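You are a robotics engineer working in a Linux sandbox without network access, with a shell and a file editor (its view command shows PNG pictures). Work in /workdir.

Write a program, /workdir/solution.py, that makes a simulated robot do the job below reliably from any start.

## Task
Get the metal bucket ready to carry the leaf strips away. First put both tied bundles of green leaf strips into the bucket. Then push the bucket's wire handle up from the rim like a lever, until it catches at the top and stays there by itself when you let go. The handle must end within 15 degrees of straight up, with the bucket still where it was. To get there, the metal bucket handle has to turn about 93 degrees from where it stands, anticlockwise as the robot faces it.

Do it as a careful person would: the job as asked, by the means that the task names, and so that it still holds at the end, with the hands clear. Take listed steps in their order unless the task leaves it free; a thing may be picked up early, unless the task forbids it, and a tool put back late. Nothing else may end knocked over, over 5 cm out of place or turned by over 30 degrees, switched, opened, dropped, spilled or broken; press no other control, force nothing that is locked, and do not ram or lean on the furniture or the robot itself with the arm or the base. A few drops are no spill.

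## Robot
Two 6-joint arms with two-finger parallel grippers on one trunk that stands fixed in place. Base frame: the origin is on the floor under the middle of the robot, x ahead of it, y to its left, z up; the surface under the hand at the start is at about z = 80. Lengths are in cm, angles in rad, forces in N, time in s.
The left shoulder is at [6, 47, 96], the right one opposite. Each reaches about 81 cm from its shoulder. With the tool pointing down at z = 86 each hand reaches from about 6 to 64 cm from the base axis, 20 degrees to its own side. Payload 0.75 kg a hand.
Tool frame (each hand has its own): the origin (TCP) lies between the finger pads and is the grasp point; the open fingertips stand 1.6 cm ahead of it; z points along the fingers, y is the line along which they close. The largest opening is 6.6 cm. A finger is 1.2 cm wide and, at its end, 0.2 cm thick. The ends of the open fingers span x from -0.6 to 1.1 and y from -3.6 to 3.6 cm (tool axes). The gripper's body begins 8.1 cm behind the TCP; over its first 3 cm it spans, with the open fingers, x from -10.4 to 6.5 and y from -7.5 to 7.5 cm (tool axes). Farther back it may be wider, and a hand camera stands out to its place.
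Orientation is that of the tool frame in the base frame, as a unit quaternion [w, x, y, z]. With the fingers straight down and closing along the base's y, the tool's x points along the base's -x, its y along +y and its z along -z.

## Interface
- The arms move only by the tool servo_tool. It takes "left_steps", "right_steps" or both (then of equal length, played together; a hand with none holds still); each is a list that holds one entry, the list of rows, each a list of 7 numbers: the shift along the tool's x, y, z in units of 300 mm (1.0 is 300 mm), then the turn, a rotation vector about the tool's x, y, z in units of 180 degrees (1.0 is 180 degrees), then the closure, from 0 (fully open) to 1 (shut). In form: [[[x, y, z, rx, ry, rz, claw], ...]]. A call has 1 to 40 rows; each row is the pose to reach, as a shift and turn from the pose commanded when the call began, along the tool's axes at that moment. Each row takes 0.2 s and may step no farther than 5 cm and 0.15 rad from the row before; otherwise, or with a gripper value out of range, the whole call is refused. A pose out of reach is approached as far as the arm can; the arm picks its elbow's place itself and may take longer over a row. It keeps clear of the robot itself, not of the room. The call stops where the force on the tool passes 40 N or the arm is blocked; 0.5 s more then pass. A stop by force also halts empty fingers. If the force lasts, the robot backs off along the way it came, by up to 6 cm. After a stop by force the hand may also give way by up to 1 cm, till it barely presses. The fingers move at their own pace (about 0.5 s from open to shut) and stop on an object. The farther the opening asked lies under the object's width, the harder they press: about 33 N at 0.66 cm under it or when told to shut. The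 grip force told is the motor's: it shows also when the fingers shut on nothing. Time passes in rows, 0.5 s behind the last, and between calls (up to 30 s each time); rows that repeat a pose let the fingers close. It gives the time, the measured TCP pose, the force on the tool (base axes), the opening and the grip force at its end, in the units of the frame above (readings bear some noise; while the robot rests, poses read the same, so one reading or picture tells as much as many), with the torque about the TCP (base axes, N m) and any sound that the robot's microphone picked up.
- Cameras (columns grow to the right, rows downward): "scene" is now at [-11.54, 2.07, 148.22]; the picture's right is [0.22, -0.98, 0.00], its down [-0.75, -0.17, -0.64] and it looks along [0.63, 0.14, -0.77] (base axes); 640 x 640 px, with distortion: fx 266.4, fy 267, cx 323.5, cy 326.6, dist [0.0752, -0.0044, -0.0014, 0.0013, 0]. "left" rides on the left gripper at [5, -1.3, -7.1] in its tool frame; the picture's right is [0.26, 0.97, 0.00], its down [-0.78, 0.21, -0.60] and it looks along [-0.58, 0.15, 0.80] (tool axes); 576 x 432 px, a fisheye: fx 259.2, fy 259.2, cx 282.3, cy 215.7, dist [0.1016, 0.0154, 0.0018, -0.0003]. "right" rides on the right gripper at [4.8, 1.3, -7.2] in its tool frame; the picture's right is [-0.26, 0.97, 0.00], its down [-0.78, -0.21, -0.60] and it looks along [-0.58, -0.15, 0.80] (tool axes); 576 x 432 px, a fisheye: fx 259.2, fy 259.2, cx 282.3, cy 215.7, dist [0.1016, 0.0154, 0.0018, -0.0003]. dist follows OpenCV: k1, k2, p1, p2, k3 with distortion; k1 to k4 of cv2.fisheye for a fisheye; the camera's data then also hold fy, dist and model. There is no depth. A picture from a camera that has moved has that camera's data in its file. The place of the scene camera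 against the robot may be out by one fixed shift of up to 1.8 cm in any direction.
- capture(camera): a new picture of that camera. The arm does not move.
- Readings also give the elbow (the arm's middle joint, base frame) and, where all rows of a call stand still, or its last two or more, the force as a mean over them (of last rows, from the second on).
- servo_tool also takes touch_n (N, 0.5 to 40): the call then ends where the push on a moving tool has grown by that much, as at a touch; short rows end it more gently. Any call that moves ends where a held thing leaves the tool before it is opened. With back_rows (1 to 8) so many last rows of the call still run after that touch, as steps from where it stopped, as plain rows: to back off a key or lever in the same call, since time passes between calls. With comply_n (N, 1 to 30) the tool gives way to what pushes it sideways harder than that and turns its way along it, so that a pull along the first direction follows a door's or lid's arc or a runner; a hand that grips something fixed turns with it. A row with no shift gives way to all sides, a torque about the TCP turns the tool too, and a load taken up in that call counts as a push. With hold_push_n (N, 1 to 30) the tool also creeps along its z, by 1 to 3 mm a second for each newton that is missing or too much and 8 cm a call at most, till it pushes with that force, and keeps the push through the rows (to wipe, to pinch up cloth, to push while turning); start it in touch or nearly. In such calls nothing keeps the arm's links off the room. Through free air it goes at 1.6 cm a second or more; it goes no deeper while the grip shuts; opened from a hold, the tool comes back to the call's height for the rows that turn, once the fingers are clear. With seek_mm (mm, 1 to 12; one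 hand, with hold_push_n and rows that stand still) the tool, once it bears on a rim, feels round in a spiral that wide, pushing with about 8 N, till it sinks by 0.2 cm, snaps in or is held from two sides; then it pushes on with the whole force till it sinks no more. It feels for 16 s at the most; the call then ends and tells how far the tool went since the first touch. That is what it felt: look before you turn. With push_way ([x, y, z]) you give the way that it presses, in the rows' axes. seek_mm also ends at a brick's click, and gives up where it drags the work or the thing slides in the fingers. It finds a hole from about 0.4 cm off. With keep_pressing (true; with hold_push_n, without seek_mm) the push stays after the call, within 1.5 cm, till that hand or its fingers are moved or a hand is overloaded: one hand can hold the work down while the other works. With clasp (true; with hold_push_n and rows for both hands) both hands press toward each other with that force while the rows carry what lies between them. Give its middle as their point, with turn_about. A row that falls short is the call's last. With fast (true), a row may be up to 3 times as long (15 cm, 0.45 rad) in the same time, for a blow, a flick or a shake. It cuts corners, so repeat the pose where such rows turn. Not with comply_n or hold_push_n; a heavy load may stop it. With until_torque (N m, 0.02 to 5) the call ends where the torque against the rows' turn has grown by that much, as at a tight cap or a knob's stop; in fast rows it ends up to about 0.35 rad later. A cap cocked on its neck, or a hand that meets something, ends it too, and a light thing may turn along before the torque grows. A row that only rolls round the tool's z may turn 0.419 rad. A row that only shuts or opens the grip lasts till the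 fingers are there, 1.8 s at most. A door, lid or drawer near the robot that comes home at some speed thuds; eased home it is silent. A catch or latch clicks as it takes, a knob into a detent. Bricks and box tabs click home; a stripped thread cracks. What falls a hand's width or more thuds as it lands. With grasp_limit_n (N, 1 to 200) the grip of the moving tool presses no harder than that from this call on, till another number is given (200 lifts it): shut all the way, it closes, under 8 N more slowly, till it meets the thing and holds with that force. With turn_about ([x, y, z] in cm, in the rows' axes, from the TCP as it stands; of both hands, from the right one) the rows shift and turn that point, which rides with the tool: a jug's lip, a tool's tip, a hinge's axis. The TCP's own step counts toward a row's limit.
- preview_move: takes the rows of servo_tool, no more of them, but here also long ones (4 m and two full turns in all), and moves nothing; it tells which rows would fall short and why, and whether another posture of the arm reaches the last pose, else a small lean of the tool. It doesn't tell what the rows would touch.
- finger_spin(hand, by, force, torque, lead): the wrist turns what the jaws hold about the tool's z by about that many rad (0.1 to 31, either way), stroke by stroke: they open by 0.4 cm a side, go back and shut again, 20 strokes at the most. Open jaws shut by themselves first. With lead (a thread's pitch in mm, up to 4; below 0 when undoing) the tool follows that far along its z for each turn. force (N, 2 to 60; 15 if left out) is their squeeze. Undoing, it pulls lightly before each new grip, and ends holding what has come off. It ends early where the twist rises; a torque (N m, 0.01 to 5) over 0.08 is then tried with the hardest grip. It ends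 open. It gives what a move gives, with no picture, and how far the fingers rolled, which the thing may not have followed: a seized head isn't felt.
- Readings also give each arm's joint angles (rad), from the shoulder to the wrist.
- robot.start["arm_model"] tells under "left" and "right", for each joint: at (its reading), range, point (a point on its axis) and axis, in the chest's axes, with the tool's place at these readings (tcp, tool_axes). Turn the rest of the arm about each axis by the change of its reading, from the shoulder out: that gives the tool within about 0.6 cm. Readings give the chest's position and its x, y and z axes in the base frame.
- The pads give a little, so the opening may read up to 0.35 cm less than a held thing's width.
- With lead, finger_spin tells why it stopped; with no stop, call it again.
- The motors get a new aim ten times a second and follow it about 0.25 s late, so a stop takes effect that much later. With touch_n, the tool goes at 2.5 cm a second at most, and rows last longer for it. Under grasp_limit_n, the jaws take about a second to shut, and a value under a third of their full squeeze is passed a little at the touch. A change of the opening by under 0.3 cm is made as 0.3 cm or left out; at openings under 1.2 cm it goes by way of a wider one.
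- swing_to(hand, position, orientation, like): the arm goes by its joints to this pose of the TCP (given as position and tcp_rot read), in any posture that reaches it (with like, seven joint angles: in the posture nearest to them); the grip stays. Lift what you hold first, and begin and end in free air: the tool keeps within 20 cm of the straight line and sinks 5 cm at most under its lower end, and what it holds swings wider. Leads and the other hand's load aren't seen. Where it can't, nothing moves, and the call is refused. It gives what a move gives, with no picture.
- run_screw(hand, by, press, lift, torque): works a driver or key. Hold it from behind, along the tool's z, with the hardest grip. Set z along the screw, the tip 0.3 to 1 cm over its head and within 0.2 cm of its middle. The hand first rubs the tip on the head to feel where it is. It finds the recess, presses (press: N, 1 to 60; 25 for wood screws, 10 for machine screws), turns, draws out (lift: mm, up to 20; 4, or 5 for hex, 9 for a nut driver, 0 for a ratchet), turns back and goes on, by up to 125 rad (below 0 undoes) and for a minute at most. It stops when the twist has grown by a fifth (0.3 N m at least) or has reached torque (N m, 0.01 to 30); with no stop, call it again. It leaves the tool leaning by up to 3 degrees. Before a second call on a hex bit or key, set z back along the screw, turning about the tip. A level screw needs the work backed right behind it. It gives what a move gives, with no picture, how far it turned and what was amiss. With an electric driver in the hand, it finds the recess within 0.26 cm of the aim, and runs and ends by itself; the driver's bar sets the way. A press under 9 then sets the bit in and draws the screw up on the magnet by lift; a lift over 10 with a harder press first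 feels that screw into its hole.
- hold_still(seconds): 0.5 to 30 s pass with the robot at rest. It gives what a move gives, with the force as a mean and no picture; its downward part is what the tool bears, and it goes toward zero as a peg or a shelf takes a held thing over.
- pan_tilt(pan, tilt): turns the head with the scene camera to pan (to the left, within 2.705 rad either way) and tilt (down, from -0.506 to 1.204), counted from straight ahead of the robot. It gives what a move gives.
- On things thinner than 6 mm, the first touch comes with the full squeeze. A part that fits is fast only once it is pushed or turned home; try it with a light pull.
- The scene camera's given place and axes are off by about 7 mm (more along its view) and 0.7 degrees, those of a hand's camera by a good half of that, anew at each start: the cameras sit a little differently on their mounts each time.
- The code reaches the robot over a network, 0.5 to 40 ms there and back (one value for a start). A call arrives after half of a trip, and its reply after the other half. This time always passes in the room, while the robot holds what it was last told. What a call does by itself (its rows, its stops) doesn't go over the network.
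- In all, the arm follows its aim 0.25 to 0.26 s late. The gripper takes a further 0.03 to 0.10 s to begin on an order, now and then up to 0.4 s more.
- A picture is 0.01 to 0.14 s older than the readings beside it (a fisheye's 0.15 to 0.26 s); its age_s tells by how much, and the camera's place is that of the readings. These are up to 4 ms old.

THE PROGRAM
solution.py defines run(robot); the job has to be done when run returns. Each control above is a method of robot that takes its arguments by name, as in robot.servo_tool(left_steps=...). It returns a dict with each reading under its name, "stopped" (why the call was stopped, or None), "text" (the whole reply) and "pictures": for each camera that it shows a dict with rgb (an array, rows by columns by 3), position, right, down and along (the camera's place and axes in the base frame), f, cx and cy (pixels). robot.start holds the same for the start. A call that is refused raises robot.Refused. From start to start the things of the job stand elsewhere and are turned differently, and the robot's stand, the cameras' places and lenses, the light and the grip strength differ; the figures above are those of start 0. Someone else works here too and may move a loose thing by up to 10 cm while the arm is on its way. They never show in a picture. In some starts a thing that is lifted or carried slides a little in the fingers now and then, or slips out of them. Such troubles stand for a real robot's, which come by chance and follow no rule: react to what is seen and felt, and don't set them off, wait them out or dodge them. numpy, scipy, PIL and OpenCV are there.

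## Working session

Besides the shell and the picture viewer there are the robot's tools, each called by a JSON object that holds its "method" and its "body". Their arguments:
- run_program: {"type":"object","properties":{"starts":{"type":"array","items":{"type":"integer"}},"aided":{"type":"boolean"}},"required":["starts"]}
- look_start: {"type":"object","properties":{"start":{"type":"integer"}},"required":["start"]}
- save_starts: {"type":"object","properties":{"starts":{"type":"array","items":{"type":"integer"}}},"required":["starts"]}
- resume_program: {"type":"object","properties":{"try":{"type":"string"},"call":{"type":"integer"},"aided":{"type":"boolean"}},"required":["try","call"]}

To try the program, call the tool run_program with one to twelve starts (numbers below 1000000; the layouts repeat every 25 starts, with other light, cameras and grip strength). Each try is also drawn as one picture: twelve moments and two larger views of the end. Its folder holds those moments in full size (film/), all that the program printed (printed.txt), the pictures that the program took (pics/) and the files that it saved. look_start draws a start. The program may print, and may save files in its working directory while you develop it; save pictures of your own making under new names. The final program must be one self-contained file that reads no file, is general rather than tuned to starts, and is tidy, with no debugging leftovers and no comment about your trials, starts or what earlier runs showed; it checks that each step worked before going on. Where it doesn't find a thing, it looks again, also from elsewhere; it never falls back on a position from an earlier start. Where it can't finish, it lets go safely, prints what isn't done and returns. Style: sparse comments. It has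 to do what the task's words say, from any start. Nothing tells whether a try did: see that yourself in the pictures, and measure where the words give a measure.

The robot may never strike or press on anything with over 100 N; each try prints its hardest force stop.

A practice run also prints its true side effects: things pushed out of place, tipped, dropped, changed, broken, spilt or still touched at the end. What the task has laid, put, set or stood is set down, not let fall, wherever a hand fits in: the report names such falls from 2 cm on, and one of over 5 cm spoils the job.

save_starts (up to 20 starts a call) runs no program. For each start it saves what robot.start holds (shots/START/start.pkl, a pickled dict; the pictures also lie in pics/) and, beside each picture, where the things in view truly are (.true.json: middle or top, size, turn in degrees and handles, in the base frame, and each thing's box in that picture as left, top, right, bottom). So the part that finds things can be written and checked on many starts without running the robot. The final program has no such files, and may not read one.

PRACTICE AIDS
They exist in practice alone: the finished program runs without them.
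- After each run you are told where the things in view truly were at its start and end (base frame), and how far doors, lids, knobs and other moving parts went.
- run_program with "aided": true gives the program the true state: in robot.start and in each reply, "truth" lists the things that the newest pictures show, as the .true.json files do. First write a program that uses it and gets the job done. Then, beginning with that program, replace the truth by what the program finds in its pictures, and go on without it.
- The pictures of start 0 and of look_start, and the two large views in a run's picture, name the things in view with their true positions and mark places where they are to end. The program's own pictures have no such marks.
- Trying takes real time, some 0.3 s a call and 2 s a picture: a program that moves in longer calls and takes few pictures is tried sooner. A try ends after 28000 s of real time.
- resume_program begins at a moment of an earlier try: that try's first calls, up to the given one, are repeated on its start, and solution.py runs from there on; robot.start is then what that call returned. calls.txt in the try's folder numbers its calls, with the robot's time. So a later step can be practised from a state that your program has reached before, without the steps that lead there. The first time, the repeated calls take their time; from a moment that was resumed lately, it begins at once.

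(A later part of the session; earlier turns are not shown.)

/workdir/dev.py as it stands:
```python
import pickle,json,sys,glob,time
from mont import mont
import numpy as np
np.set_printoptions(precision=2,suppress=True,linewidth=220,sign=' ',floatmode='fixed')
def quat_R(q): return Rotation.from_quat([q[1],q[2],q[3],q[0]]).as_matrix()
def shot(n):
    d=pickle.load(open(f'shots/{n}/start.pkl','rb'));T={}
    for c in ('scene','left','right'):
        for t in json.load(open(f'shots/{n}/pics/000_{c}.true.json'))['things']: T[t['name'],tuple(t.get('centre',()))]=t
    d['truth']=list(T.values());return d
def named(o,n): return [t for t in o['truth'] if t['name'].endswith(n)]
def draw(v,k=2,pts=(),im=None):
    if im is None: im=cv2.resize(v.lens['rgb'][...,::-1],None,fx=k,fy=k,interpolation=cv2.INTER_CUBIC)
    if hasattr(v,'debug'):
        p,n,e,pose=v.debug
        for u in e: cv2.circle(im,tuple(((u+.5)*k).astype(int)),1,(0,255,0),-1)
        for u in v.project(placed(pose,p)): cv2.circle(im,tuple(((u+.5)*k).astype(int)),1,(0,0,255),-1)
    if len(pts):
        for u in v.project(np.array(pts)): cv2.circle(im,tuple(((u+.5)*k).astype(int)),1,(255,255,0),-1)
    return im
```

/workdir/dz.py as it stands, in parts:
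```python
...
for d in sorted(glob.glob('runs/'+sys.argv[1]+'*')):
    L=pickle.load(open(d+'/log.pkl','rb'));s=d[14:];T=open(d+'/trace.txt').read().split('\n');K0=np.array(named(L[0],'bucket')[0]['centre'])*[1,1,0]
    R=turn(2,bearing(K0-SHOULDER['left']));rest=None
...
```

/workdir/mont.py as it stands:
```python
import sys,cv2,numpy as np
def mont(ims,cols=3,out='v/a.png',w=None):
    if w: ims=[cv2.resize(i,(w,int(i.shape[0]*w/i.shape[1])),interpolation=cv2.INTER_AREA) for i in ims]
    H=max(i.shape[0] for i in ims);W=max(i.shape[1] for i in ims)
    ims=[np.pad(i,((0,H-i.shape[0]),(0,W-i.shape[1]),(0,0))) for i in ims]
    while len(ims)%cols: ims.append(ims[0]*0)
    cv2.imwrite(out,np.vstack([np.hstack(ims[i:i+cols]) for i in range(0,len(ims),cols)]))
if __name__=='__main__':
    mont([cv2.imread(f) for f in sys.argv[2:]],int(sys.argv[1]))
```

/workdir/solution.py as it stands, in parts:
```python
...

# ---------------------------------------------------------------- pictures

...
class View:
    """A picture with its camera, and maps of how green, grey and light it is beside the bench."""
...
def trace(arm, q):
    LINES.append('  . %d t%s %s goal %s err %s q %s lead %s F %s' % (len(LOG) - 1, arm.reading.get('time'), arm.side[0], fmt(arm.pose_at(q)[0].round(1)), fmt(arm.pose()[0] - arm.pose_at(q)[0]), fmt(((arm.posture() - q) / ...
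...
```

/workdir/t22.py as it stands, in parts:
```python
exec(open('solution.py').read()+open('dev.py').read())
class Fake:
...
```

```bash
cd /workdir && cat > t31.py <<'EOF'
exec(open('solution.py').read()+open('dev.py').read())
C=[]
for d in sorted(glob.glob('runs/0*')):
    if int(d[5:8])<16: continue
    try: T=open(d+'/trace.txt').read().split('\n')
    except: continue
    L=None
    for l in T:
        w=l.split()
        if len(w)>3 and w[1]=='hold':
            b,a=np.array(eval(w[2])),np.array(eval(w[3]))
            odd=abs(a[0]-b[0])>0.9 or abs(a[0])>7.3 or abs(a[2]-b[2])>8
            if odd or hash((d,w[0]))%12==0:
                L=L or pickle.load(open(d+'/log.pkl','rb'));o=L[int(w[0])]
                C.append((d[5:],int(w[0]),b,a,o['pictures']['left'],o['view'],o['hold'],odd))
pickle.dump(C,open('holds.pkl','wb'));print(len(C))
ims=[]
for d,i,b,a,pic,v,h,odd in C:
    if odd and (abs(a[0]-b[0])>0.9 ):
        print(d,i,b,a)
        if len(ims)<24:
            V=View(pic,v[3]);im=np.ascontiguousarray(pic['rgb'][:330,170:410,::-1]);cv2.putText(im,d[1:3]+'_'+d[9:]+' %d'%i,(2,20),0,.6,(0,255,255),2)
            ims+=[im,cv2.applyColorMap((V.maps[:330,170:410,0]*255).astype(np.uint8),cv2.COLORMAP_JET)]
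ims+=[ims[0]*0]*(-len(ims)%8)
cv2.imwrite('v/a.png',np.vstack([np.hstack(ims[i:i+8]) for i in range(0,len(ims),8)]))
EOF
python t31.py
```

```text
103
017_start111 17 [  5.51   1.09  31.70] [  7.13   0.71  64.18]
017_start114 12 [  0.04   1.00  15.00] [-1.39  2.16 13.54]
017_start117 14 [  5.99   1.52  31.89] [  3.56   1.57  18.63]
017_start117 16 [  3.56   1.57  18.63] [  5.78   1.82  28.79]
026_start239 60 [  1.03   0.90  15.00] [-0.08  1.77 12.04]
027_start204 56 [  6.13   0.97  56.11] [  8.38   0.87  59.68]
027_start204 58 [  8.38   0.87  59.68] [  6.30   0.93  55.78]
027_start214 12 [  0.32   0.86  15.00] [-1.20  2.05 13.59]
028_start214 48 [  6.28   2.32  53.48] [  9.59   2.03  59.64]
028_start214 50 [  9.59   2.03  59.64] [  6.44   2.14  54.86]
028_start223 42 [  6.30   1.09  25.20] [  9.03   1.16  73.42]
028_start239 14 [  0.63   0.62  15.00] [-0.88  1.78  3.25]
028_start239 63 [  6.37   1.95  55.08] [  9.49   1.78  60.38]
028_start239 65 [  9.49   1.78  60.38] [  6.39   1.86  55.71]
029_start139 12 [  0.33   0.78  15.00] [-0.58  1.36 13.76]
029_start204 55 [  6.62   1.13  38.07] [  8.93   1.18  38.29]
029_start214 59 [  5.86   1.25  43.61] [  8.15   1.34  46.93]
029_start214 61 [  8.15   1.34  46.93] [  5.96   1.35  46.87]
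029_start39 12 [  0.04   0.86  15.00] [-1.22  1.32 11.83]
029_start89 17 [-0.11  0.89 15.00] [-1.17  1.27 12.16]
029_start89 66 [  6.89   1.33  59.01] [ 10.02   1.18  62.93]
029_start89 68 [ 10.02   1.18  62.93] [  6.83   1.32  57.92]
030_start139 12 [  0.39   0.81  15.00] [-0.66  1.43 12.73]
```

View /workdir/v/a.png

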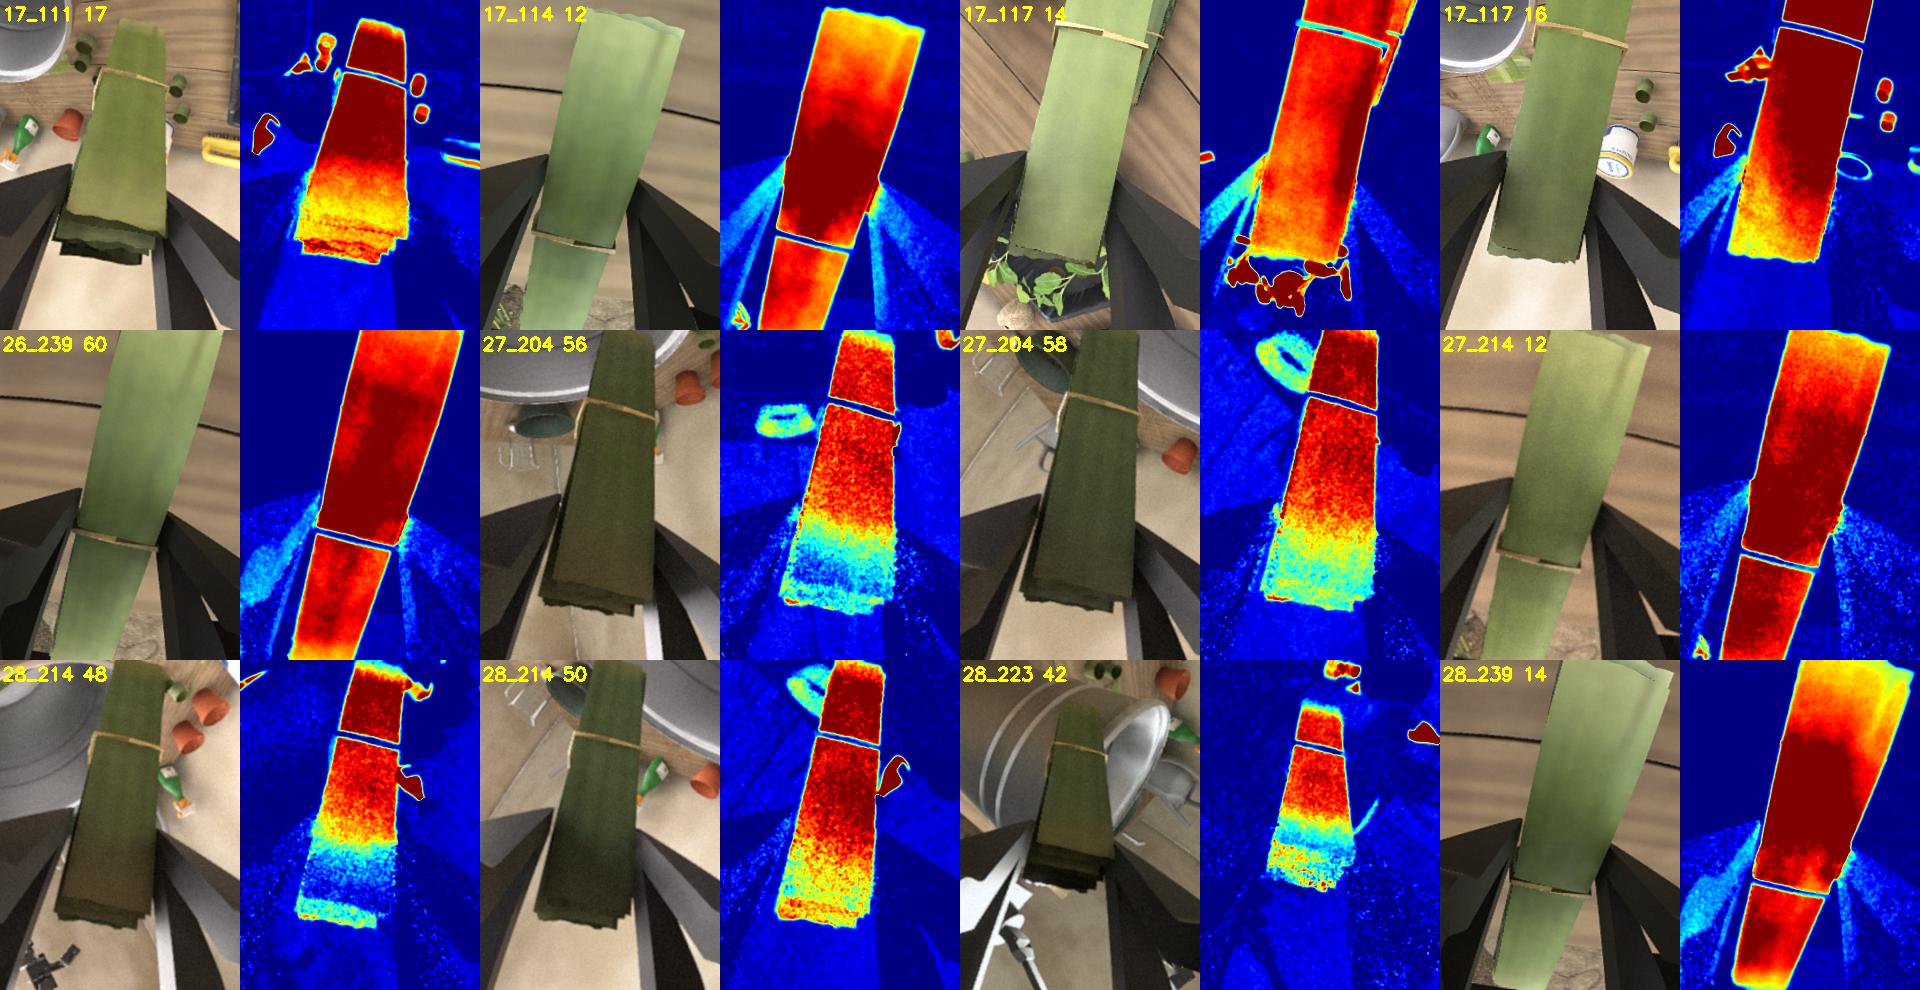

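```bash
cd /workdir && wc -l src/*.py && cat src/a_geo.py src/b_vision.py
```

```text
  186 src/a_geo.py
  176 src/b_vision.py
  106 src/b_vision_old.py
  115 src/c_find.py
  275 src/d_arm.py
  513 src/e_task.py
    5 src/h_only.py
   76 src/x_exp.py
   36 src/y_exp.py
   33 src/z_dev.py
 1521 total
"""Lay two leaf bundles in the bucket, then push the bucket's wire handle upright.

Lengths are in cm and angles in rad. A pose is (position, 3x3 axes) in the base frame.
"""
import collections
import itertools

import cv2
import numpy as np
from scipy import ndimage
from scipy.optimize import least_squares
from scipy.spatial.transform import Rotation

DEG = np.pi / 180
UP = np.array([0.0, 0.0, 1.0])

BENCH_Z = 80.0
BUNDLE = np.array([16.0, 3.6, 2.6])
LEAFY = np.array([0.99, 0.92, 0.95])
FLOOR_Z, FOOT_R = BENCH_Z + 0.4, 10.0
RIM_Z, RIM_R, LIP = BENCH_Z + 26.0, 13.8, 0.3
HINGE_Z, HANDLE_R, WIRE = BENCH_Z + 24.0, 14.6, 0.25
HANDLE_REST = 93 * DEG
TRAY_Z, TRAY_FLARE, PLANT_Z = BENCH_Z + 5.0, 3.6, BENCH_Z + 13.0

SHOULDER = {"left": np.array([6.0, 47.0, 96.0]), "right": np.array([6.0, -47.0, 96.0])}
JOINT_SIGN = {"left": np.array([-1, 1, 1, -1, 1, -1]), "right": np.ones(6)}
UPPER_ARM, FOREARM, HAND = np.array([5.955, 0.0, 30.0]), 30.0, 19.97
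# Narrower than the joints' ranges: a straight elbow or wrist is singular.
JOINT_LOW = np.array([-2.6, -1.6, 0.42, -2.9, 0.3, -2.95])
JOINT_HIGH = np.array([2.6, 1.17, 2.85, 2.9, 2.12, 2.95])
FULL_OPEN, TIP, FINGER_TOP, FINGER_SLOPE = 6.6, 1.6, 0.85, 0.21
DECK_X, DECK_Z, MOUNT_R, MOUNT_Z = 18.0, 84.0, 8.0, 102.0

GRIP_FORCE, RELEASE_OPENING = 30, 5.4
END_GRASP, GRASP_RISE, HOVER = 6.0, 0.8, 7.0
DRAG, TRAIL = 7.0, 0.11
ASIDE, FAN, PRESS = 2.2, 9 * DEG, 1.0
LEVELS = np.r_[np.linspace(RIM_Z + 5, FLOOR_Z + 3.5, 14), FLOOR_Z - PRESS]
LEANS = np.arange(-10, 11, 5) * DEG


# ---------------------------------------------------------------- geometry

def turn(axis, angle):
    """Rotation matrices about the x, y or z axis (0, 1, 2), for any array of angles."""
    angle = np.asarray(angle, float)
    i, j = (axis + 1) % 3, (axis + 2) % 3
    m = np.zeros(angle.shape + (3, 3))
    m[..., axis, axis] = 1
    m[..., i, i] = m[..., j, j] = np.cos(angle)
    m[..., j, i] = np.sin(angle)
    m[..., i, j] = -m[..., j, i]
    return m


def from_vec(vector):
    return Rotation.from_rotvec(vector).as_matrix()


def to_vec(matrix):
    return Rotation.from_matrix(matrix).as_rotvec()


def norm(v):
    return np.linalg.norm(v, axis=-1)


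def dot(a, b):
    return (a * b).sum(-1)


def unit(v):
    return v / norm(v)[..., None]


def heading(angle):
    return turn(2, angle)[..., 0]


def bearing(v):
    return np.arctan2(v[..., 1], v[..., 0])


def grid(*axes):
    return [a.ravel() for a in np.meshgrid(*axes, indexing="ij")]


def placed(pose, points):
    return pose[0][..., None, :] + points @ np.swapaxes(pose[1], -1, -2)


def joined(outer, inner):
    return outer[0] + dot(outer[1], inner[0][..., None, :]), outer[1] @ inner[1]


def tool_axes(azimuth, pitch, roll=0.0):
    """The fingers point down, then swing up by pitch toward the azimuth."""
    return turn(2, azimuth) @ turn(1, np.pi - pitch) @ turn(2, roll)


def links(side, q):
    q = np.moveaxis(q, -1, 0)
    upper = turn(2, q[0]) @ turn(1, q[1])
    fore = upper @ turn(1, q[2])
    rolled = fore @ turn(2, q[3])
    bent = rolled @ turn(1, q[4])
    tool = bent @ turn(2, q[5])
    wrist = SHOULDER[side] + upper @ UPPER_ARM + FOREARM * fore[..., 2]
    return {"fore": (wrist, fore), "rolled": (wrist, rolled), "bent": (wrist, bent),
            "tool": (wrist + HAND * tool[..., 2], tool)}


def joints(side, p, axes):
    wrist = p - HAND * axes[..., 2] - SHOULDER[side]
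    upper, crook = norm(UPPER_ARM), np.arctan2(UPPER_ARM[0], UPPER_ARM[2])
    cos = (norm(wrist) ** 2 - upper ** 2 - FOREARM ** 2) / (2 * upper * FOREARM)
    bend = np.arccos(np.clip(cos, -1, 0.986))
    lean = (np.arctan2(norm(wrist[..., :2]), wrist[..., 2])
            - np.arctan2(FOREARM * np.sin(bend), upper + FOREARM * cos))
    m = np.swapaxes(turn(2, bearing(wrist)) @ turn(1, lean + bend), -1, -2) @ axes
    return np.stack([bearing(wrist), lean - crook, bend + crook, bearing(m[..., 2]),
                     np.arccos(np.clip(m[..., 2, 2], -1, 1)),
                     np.arctan2(m[..., 2, 1], -m[..., 2, 0])], -1)


def joint_room(q):
    return np.minimum(q - JOINT_LOW, JOINT_HIGH - q).min(-1)


def stretch(q):
    return (1 - q[..., 2]).clip(0)


def box_edges(*spans):
    ticks = [np.linspace(a, b, int((b - a) / step) + 2) for (a, b), step in zip(spans, (2.6, 2.6, 0.9))]
    points = np.array(list(itertools.product(*ticks)))
    return points[sum(np.isin(points[:, i], spans[i]) for i in range(3)) >= 2]


LINK_SHAPES = {
    "fore": box_edges((-1.5, 1.5), (-1.5, 1.5), (-25, -10)),
    "rolled": np.vstack([box_edges((-1.9, 1.9), (-2.7, 2.7), (-5, 1.5)),
                         box_edges((-1.9, 1.9), (-4.8, 1.7), (-10, -5))]),
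    "bent": box_edges((-3.6, 3.6), (-2.8, 2.8), (2, 6)),
    "tool": np.vstack([box_edges((-3.2, 2.8), (-7.5, 7.5), (-10.1, -8.1)),
                       box_edges((-10.4, -6.4), (-2.2, 2.2), (-13.4, -9.4)),
                       box_edges((4.5, 6.5), (-2.3, 2.3), (-8.4, -6.4))]),
}
BUNDLE_SHAPE = box_edges(*[(-s / 2, s / 2) for s in BUNDLE])
NOTHING = np.zeros((0, 3))


def finger_shape(opening):
    back, rim, outer, side = grid(np.linspace(0, 1, 7), [-1, 1], [0, 1], [-1, 1])
    return np.c_[0.25 - 0.4 * back + rim * (0.7 + 2.2 * back),
                 side * (opening / 2 + outer * (0.3 + 2.8 * back)), TIP - 6.8 * back]


def ring(radius, z, count=90):
    return radius * heading(np.linspace(0, 2 * np.pi, count, endpoint=False)) + z * UP


def handle_arc(along):
    """Points of the upright handle, from the hinge's middle; along is 0 at its crown."""
    return HANDLE_R * turn(1, along)[..., 2]


def lying_pose(bundle):
    """The pose of a bundle on the bench, from its x, y and heading."""
    return bundle * [1, 1, 0] + (BENCH_Z + BUNDLE[2] / 2) * UP, turn(2, bundle[..., 2])


def held_pose(hold):
    """A bundle's pose in the tool. A hold is the TCP's x and z in the bundle and the tool's tilt."""
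    axes = turn(1, np.pi - hold[..., 2])
    return -hold[..., :1] * axes[..., 0] - hold[..., 1:2] * axes[..., 2], axes


def grasp_pose(bundle, hold, lean=0.0):
    """A hand that leans to a side also keeps to that side, and higher, as one finger dips."""
    middle, axes = lying_pose(bundle)
    offset, in_tool = held_pose(hold)
    tool = axes @ turn(0, lean) @ np.swapaxes(in_tool, -1, -2)
    sine = np.sin(lean)[..., None]
    return middle - dot(tool, offset[..., None, :]) - 3 * sine * axes[..., 1] + 2.5 * abs(sine) * UP, tool


# ---------------------------------------------------------------- pictures

GREEN, GREY, LIGHT = np.eye(3)


def sample(image, pixels):
    flat = pixels.reshape(-1, 2).astype(np.float32)
    padded = np.pad(flat, ((0, -len(flat) % 256), (0, 0))).reshape(-1, 256, 2)
    values = cv2.remap(image, padded, None, cv2.INTER_LINEAR).reshape((-1,) + image.shape[2:])
    return values[:len(flat)].reshape(pixels.shape[:-1] + image.shape[2:])


def breed(tries, scores, rng, count):
    """The best tries, best first, and new ones scattered as these are."""
    elite = tries[np.argsort(-scores)[:count // 8]]
    a, b, c = elite[rng.integers(len(elite), size=(3, count))]
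    return np.vstack([elite, a + 0.7 * (b - c)])


class View:
    """A picture with its camera, and maps of how green, grey and light it is beside the bench."""

    def __init__(self, picture, wood=None):
        self.lens = picture
        self.eye = np.array(picture["position"], float)
        self.axes = Rotation.from_matrix(
            np.array([picture[k] for k in ("right", "down", "along")]).T).as_matrix()
        rgb = cv2.GaussianBlur(np.asarray(picture["rgb"], np.float32), (0, 0), 0.8)
        r, g, b = np.moveaxis(np.log(rgb + 10), -1, 0)
        self.shown = (rgb.max(-1) > 6).astype(np.float32)
        self.wood = self.bench_tint(g - r, b - g) if wood is None else wood
        u, v = g - r - self.wood[0], b - g - self.wood[1]
        self.maps = np.dstack([np.clip(np.minimum(2.4 * u - 1.7 * v, 4.5 * u), 0, 1),
                               np.clip(2.0 * u + 2.7 * v, 0, 1),
                               np.log(rgb.mean(-1) + 40)]).astype(np.float32)

    def bench_tint(self, u, v):
        pixels = self.project(np.stack(grid(range(32, 50), range(-60, 61), BENCH_Z), -1))
        pixels = pixels[sample(self.shown, pixels) > 0.5]
        u, v = sample(u, pixels), sample(v, pixels)
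        brown = u < np.percentile(u, 15) + 0.06
        return np.median(u[brown]), np.median(v[brown])

    def project(self, points):
        x, y, z = np.moveaxis((points - self.eye) @ self.axes, -1, 0)
        lens = self.lens
        k = lens.get("dist", np.zeros(5))
        if lens.get("model") == "fisheye":
            r = np.hypot(x, y) + 1e-9
            t = np.arctan2(r, z)
            scale = t * np.polyval([k[3], k[2], k[1], k[0], 1], t * t) / r
            x, y = x * scale, y * scale
        else:
            z = np.maximum(z, 0.4 * np.hypot(x, y))
            x, y = x / z, y / z
            r = x * x + y * y
            scale = np.polyval([k[4], k[1], k[0], 1], r)
            x, y = (x * scale + 2 * k[2] * x * y + k[3] * (r + 2 * x * x),
                    y * scale + 2 * k[3] * x * y + k[2] * (r + 2 * y * y))
        return np.stack([lens["f"] * x + lens["cx"], lens.get("fy", lens["f"]) * y + lens["cy"]], -1)

    def cover(self, points, margin=2):
        """Leave out what a convex body with these points hides."""
        hull = cv2.convexHull(np.rint(self.project(points)).astype(np.int32))
        cv2.fillConvexPoly(self.shown, hull, 0)
        cv2.polylines(self.shown, [hull], True, 0, 2 * margin)

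    def outline_at(self, outline_from, pose):
        """A model's outline as seen from here: points, outward normals in the picture, mixes."""
        points, tangents, outward, mixes = np.moveaxis(
            outline_from((self.eye - pose[0]) @ pose[1]), 1, 0)
        pixels, ahead, beside = (self.project(placed(pose, points + 0.02 * step))
                                 for step in (0, tangents, outward))
        normals = unit(ahead - pixels)[:, ::-1] * [-1, 1]
        return points, normals * np.sign(dot(normals, beside - pixels))[:, None], mixes

    def contrast(self, pixels, normals, mixes, width):
        falls = []
        for step in (width * normals, 0.4 * width * normals):
            inner, outer = pixels - step, pixels + step
            fall = dot(sample(self.maps, inner) - sample(self.maps, outer), mixes).clip(-0.8, 0.8)
            falls.append(fall * sample(self.shown, inner) * sample(self.shown, outer))
        return np.mean(falls, (0, -1))

    def fit(self, outline_from, pose_of, mean, spread, widest, finest=3):
        """Find a model's parameters near mean, by its outline's contrast from coarse to fine.

        Returns them with the share of the visible outline that lies on an edge.
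        """
        mean, spread = np.broadcast_arrays(np.asarray(mean, float), np.asarray(spread, float))
        rng = np.random.default_rng(0)
        best, tries = mean, mean + 1.3 * spread * rng.normal(size=(2000, len(mean)))
        for width in np.geomspace(widest, finest, 8):
            points, normals, mixes = self.outline_at(outline_from, pose_of(best))
            scores = self.contrast(self.project(placed(pose_of(tries), points)), normals, mixes, width)
            tries = breed(tries, scores - 0.003 * norm((tries - mean) / spread) ** 2, rng, 500)
            best = tries[0]
        for reach in (finest + 2, finest, finest):
            best, share = self.snap(outline_from, pose_of, best, mean, spread, reach)
        return best, share

    def snap(self, outline_from, pose_of, x, mean, spread, reach):
        points, normals, mixes = self.outline_at(outline_from, pose_of(x))
        pixels = self.project(placed(pose_of(x), points))
        offsets = np.arange(-reach - 2, reach + 2.1, 0.5)
        probes = pixels[:, None] + offsets[:, None] * normals[:, None]
        values = dot(sample(self.maps, probes), mixes[:, None])
        shown = sample(self.shown, probes).min(1) > 0.99
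        fall = sum(values[:, k:k - 8] - np.roll(values, k, 1)[:, 8:] for k in range(3)) / 3
        offsets = offsets[4:-4]
        nearest = offsets[(fall * (1 - 0.4 * (offsets / reach) ** 2)).argmax(1)]
        found = shown & (fall.max(1) > 0.15) & (abs(nearest) < reach)
        if found.sum() < 10:
            return x, 0.0
        targets = (pixels + nearest[:, None] * normals)[found]
        points, normals = points[found], normals[found]

        def misses(y):
            return dot(self.project(placed(pose_of(y), points)) - targets, normals)

        def residuals(y):
            miss = misses(y)
            return np.r_[miss / np.sqrt(1 + abs(miss) / (0.2 * reach)) / 3, (y - mean) / spread]

        x = least_squares(residuals, x, x_scale=spread, max_nfev=15).x
        self.debug = (points, normals, targets, pose_of(x))  # DEV
        return x, (abs(misses(x)) < 0.6 * reach).sum() / shown.sum()


# An outline holds, for each of its points: the point, the tangent, the outward direction
# and the mix of maps that falls in that direction.

def edge(points, tangents, outward, mix):
    return np.stack(np.broadcast_arrays(points, tangents, outward, mix), 1)


def straight(a, b, count, outward, mix):
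    return edge(a + (b - a) * np.linspace(0.1, 0.9, count)[:, None], unit(b - a), outward, mix)


def finger_outline(opening):
    corners = np.array([[1.42, 1.5, -3], [0.79, 0.27, 0], [0.79, 0, 0], [-0.15, 0, 0], [-1.26, 0.3, -3]])
    sides = [(0, 15, [1, 0, 0]), (2, 8, [0, 0, 1]), (3, 15, [-1, 0, 0])]
    fingers = [(corners + [0, opening / 2, TIP]) * [1, sign, 1] for sign in (1, -1)]
    return np.vstack([straight(c[i], c[i + 1], count, outward, GREY - LIGHT)
                      for c in fingers for i, count, outward in sides])


def bundle_outline(eye):
    half, parts = np.diag(BUNDLE / 2), []
    for k, a, b in itertools.product(range(3), (1, -1), (1, -1)):
        faces = np.array([a * half[k - 1], b * half[k - 2]])
        if np.prod(dot(eye - faces, faces)) < 0:
            middle = faces.sum(0)
            parts.append(straight(middle - half[k], middle + half[k], int(BUNDLE[k] + 5),
                                  middle, GREEN))
    return np.vstack(parts)


def lip_outline(eye):
    """The near lip is bright against the inside, the far lip grey against the room."""
    radial = ring(1, 0)
    near = (radial @ eye > RIM_R)[:, None]
    return edge((RIM_R - LIP * near) * radial + RIM_Z * UP, np.cross(UP, radial), radial,
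                np.where(near, -LIGHT, GREY))


def wire_outline(eye, angle):
    along, axes = np.linspace(-70, 70, 41) * DEG, turn(0, angle)
    points = placed((HINGE_Z * UP, axes), handle_arc(along))
    tangents = unit(handle_arc(along + np.pi / 2)) @ axes.T
    side = unit(np.cross(points - eye, tangents))
    return np.vstack([edge(points + WIRE * s, tangents, s, 0.5 * (GREY + LIGHT))
                      for s in (side, -side)])
```

```bash
cd /workdir && cat src/c_find.py
```

```text
# ---------------------------------------------------------------- finding things

CELL = 0.5
CELLS = np.stack(np.meshgrid(np.arange(10, 85, CELL), np.arange(-45, 95, CELL), indexing="ij"), -1)


def from_above(view, z):
    """The view's green, grey and light maps and what it shows, on the level z."""
    pixels = view.project(np.dstack([CELLS, np.full(CELLS.shape[:2], z)]))
    return *np.moveaxis(sample(view.maps, pixels), -1, 0), sample(view.shown, pixels)


def find_bucket(view):
    """The bucket's x and y and how much higher than the bench it seems to stand, or None."""
    _, grey, _, shown = from_above(view, RIM_Z)
    x, y = np.mgrid[-36:37, -36:37] * CELL
    r = np.hypot(x, y)
    inner, outer = (r < RIM_R - 0.5) & (r > RIM_R - 5), (r > RIM_R + 0.5) & (r < RIM_R + 4) & (x > -6)
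    score = cv2.filter2D(grey * shown, -1, inner / inner.sum() - outer / outer.sum())
    if score.max() < 0.3:
        return None
    guess = np.r_[CELLS.reshape(-1, 2)[score.argmax()], 0]
    place, share = view.fit(lip_outline, lambda x: (x, np.eye(3)), guess, [2.5, 2, 1], 8, 4)
    view.info = (score.max(), share)  # DEV
    return place if share > 0.6 else None


def find_bundles(view, allowed):
    """x, y and heading of the bundles lying in the allowed cells, the clearest first."""
    green, grey, _, shown = from_above(view, BENCH_Z + 0.7 * BUNDLE[2])
    offsets = np.stack(np.mgrid[-24:25, -24:25] * CELL, -1)
    yaws, scores = np.arange(-90, 90, 7.5) * DEG, []
    for yaw in yaws:
        out = (abs(offsets @ turn(2, yaw)[:2, :2]) - BUNDLE[:2] / 2).max(-1)
        inner, outer = (m / m.sum() for m in (out < -0.2, (out > 1.2) & (out < 3)))
        seen = [cv2.filter2D(shown, -1, m) for m in (inner, outer)]
        scores.append(cv2.filter2D(green * shown, -1, inner) / np.maximum(seen[0], 0.6)
                      - cv2.filter2D((green + grey).clip(0, 1) * shown, -1, outer) / np.maximum(seen[1], 0.3)
                      + 0.1 * (seen[0] - 1))
    score, which = np.max(scores, 0) * allowed, np.argmax(scores, 0)
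    bundles = []
    view.info = []  # DEV
    while score.max() > 0.53:
        cell = np.unravel_index(score.argmax(), score.shape)
        view.info.append(score.max())  # DEV
        bundles.append(np.r_[CELLS[cell], yaws[which[cell]]])
        local = abs((CELLS - CELLS[cell]) @ turn(2, bundles[-1][2])[:2, :2])
        score[(local[..., 0] < 13) & (local[..., 1] < 3.4)] = 0
    return bundles


def find_hold(view, tool, before, green_behind):
    """The hold whose silhouette covers the green best; the bundle may have swung to any tilt."""
    def silhouettes(holds):
        for pixels in view.project(placed(joined(tool, held_pose(holds)), BUNDLE_SHAPE * LEAFY)):
            hull = cv2.convexHull((pixels * 16 / 3).astype(np.int32))
            yield cv2.fillConvexPoly(np.zeros(gain.shape, np.uint8), hull, 1, shift=4) > 0

    gain = (((view.maps[..., 0] - 0.35) * 5).clip(-1, 1) * view.shown)[::3, ::3].copy()
    if green_behind:
        gain = np.minimum(gain, next(silhouettes(before[None])))
    rng, spread = np.random.default_rng(0), np.array([1.2, 0.5, 15 * DEG])
    tries = before + spread * rng.normal(size=(1200, 3))
    tries[300:, 2] += rng.uniform(-90 * DEG, 150 * DEG, 900)
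    for _ in range(6):
        scores = [gain[mask].sum() for mask in silhouettes(tries)]
        tries = breed(tries, scores - 25 * np.log1p(((tries - before) / spread) ** 2).sum(1), rng, 240)
    return tries[0]


def distances(taken, bridge=12):
    """How far each cell lies outside the taken ones, once dents and holes in these are filled."""
    taken[-1] = True
    outside = CELL * ndimage.distance_transform_edt(~taken)
    inside = CELL * ndimage.distance_transform_edt(outside < bridge)
    return (np.maximum(outside, bridge) - inside).astype(np.float32)


def find_trays(view, centre):
    """A map of the distance to the trays, whose lips flare out from the feet that show."""
    green, grey, _, shown = from_above(view, BENCH_Z)
    taken = ((grey - green) * shown > 0.5) & (CELLS[..., 0] > centre[0] - FOOT_R)
    return distances(ndimage.binary_opening(taken, iterations=2)) - TRAY_FLARE


def refine_trays(view, away):
    """The same map, corrected where a hand's camera sees the lips from close by."""
    green, grey, _, shown = from_above(view, TRAY_Z)
    seen = ndimage.binary_erosion(shown > 0.5) & (norm(CELLS - view.eye[:2]) < 14)
    cells_off, nearest = ndimage.distance_transform_edt(~seen, return_indices=True)
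    lips = ndimage.binary_opening((grey - green)[tuple(nearest)] > 0.45, iterations=2) & (away < 3.5)
    return distances(np.where(cells_off * CELL < 3, lips, away <= 0) | (away < -3.5))


def find_handle(view, centre):
    """The handle's angle from upright, toward the right; its wire shows as a light, grey line."""
    def lines(angles, yaws, along):
        pose = centre + HINGE_Z * UP, turn(2, yaws) @ turn(0, angles)
        pixels, ahead = (view.project(placed(pose, handle_arc(along + d))) for d in (0, 0.01))
        side = 3 * unit(ahead - pixels)[..., ::-1] * [-1, 1]
        left, middle, right = (sample(view.maps, pixels + k * side) @ (0.5 * GREY + LIGHT)
                               for k in (-1, 0, 1))
        return (middle - np.maximum(left, right)).clip(0, 0.3).mean(-1)

    angles, yaws = grid(np.arange(-65, 65.1, 0.5) * DEG, np.arange(-20, 20.1, 1) * DEG)
    raised = lines(angles, yaws, np.linspace(-70, 40, 45) * DEG)
    sides, rests = grid([1, -1], HANDLE_REST + np.arange(-3, 5, 0.5) * DEG)
    lying = lines(sides * rests, 0.0, np.linspace(-80, -10, 30) * DEG)
    view.info = [raised.max(), angles[raised.argmax()] / DEG, yaws[raised.argmax()] / DEG]  # DEV
    view.info += [lying[sides > 0].max(), lying[sides < 0].max()]  # DEV
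    if lying.max() > max(0.05, 0.6 * raised.max()):
        return sides[lying.argmax()] * HANDLE_REST
    return angles[raised.argmax()] if raised.max() > 0.085 else None
```

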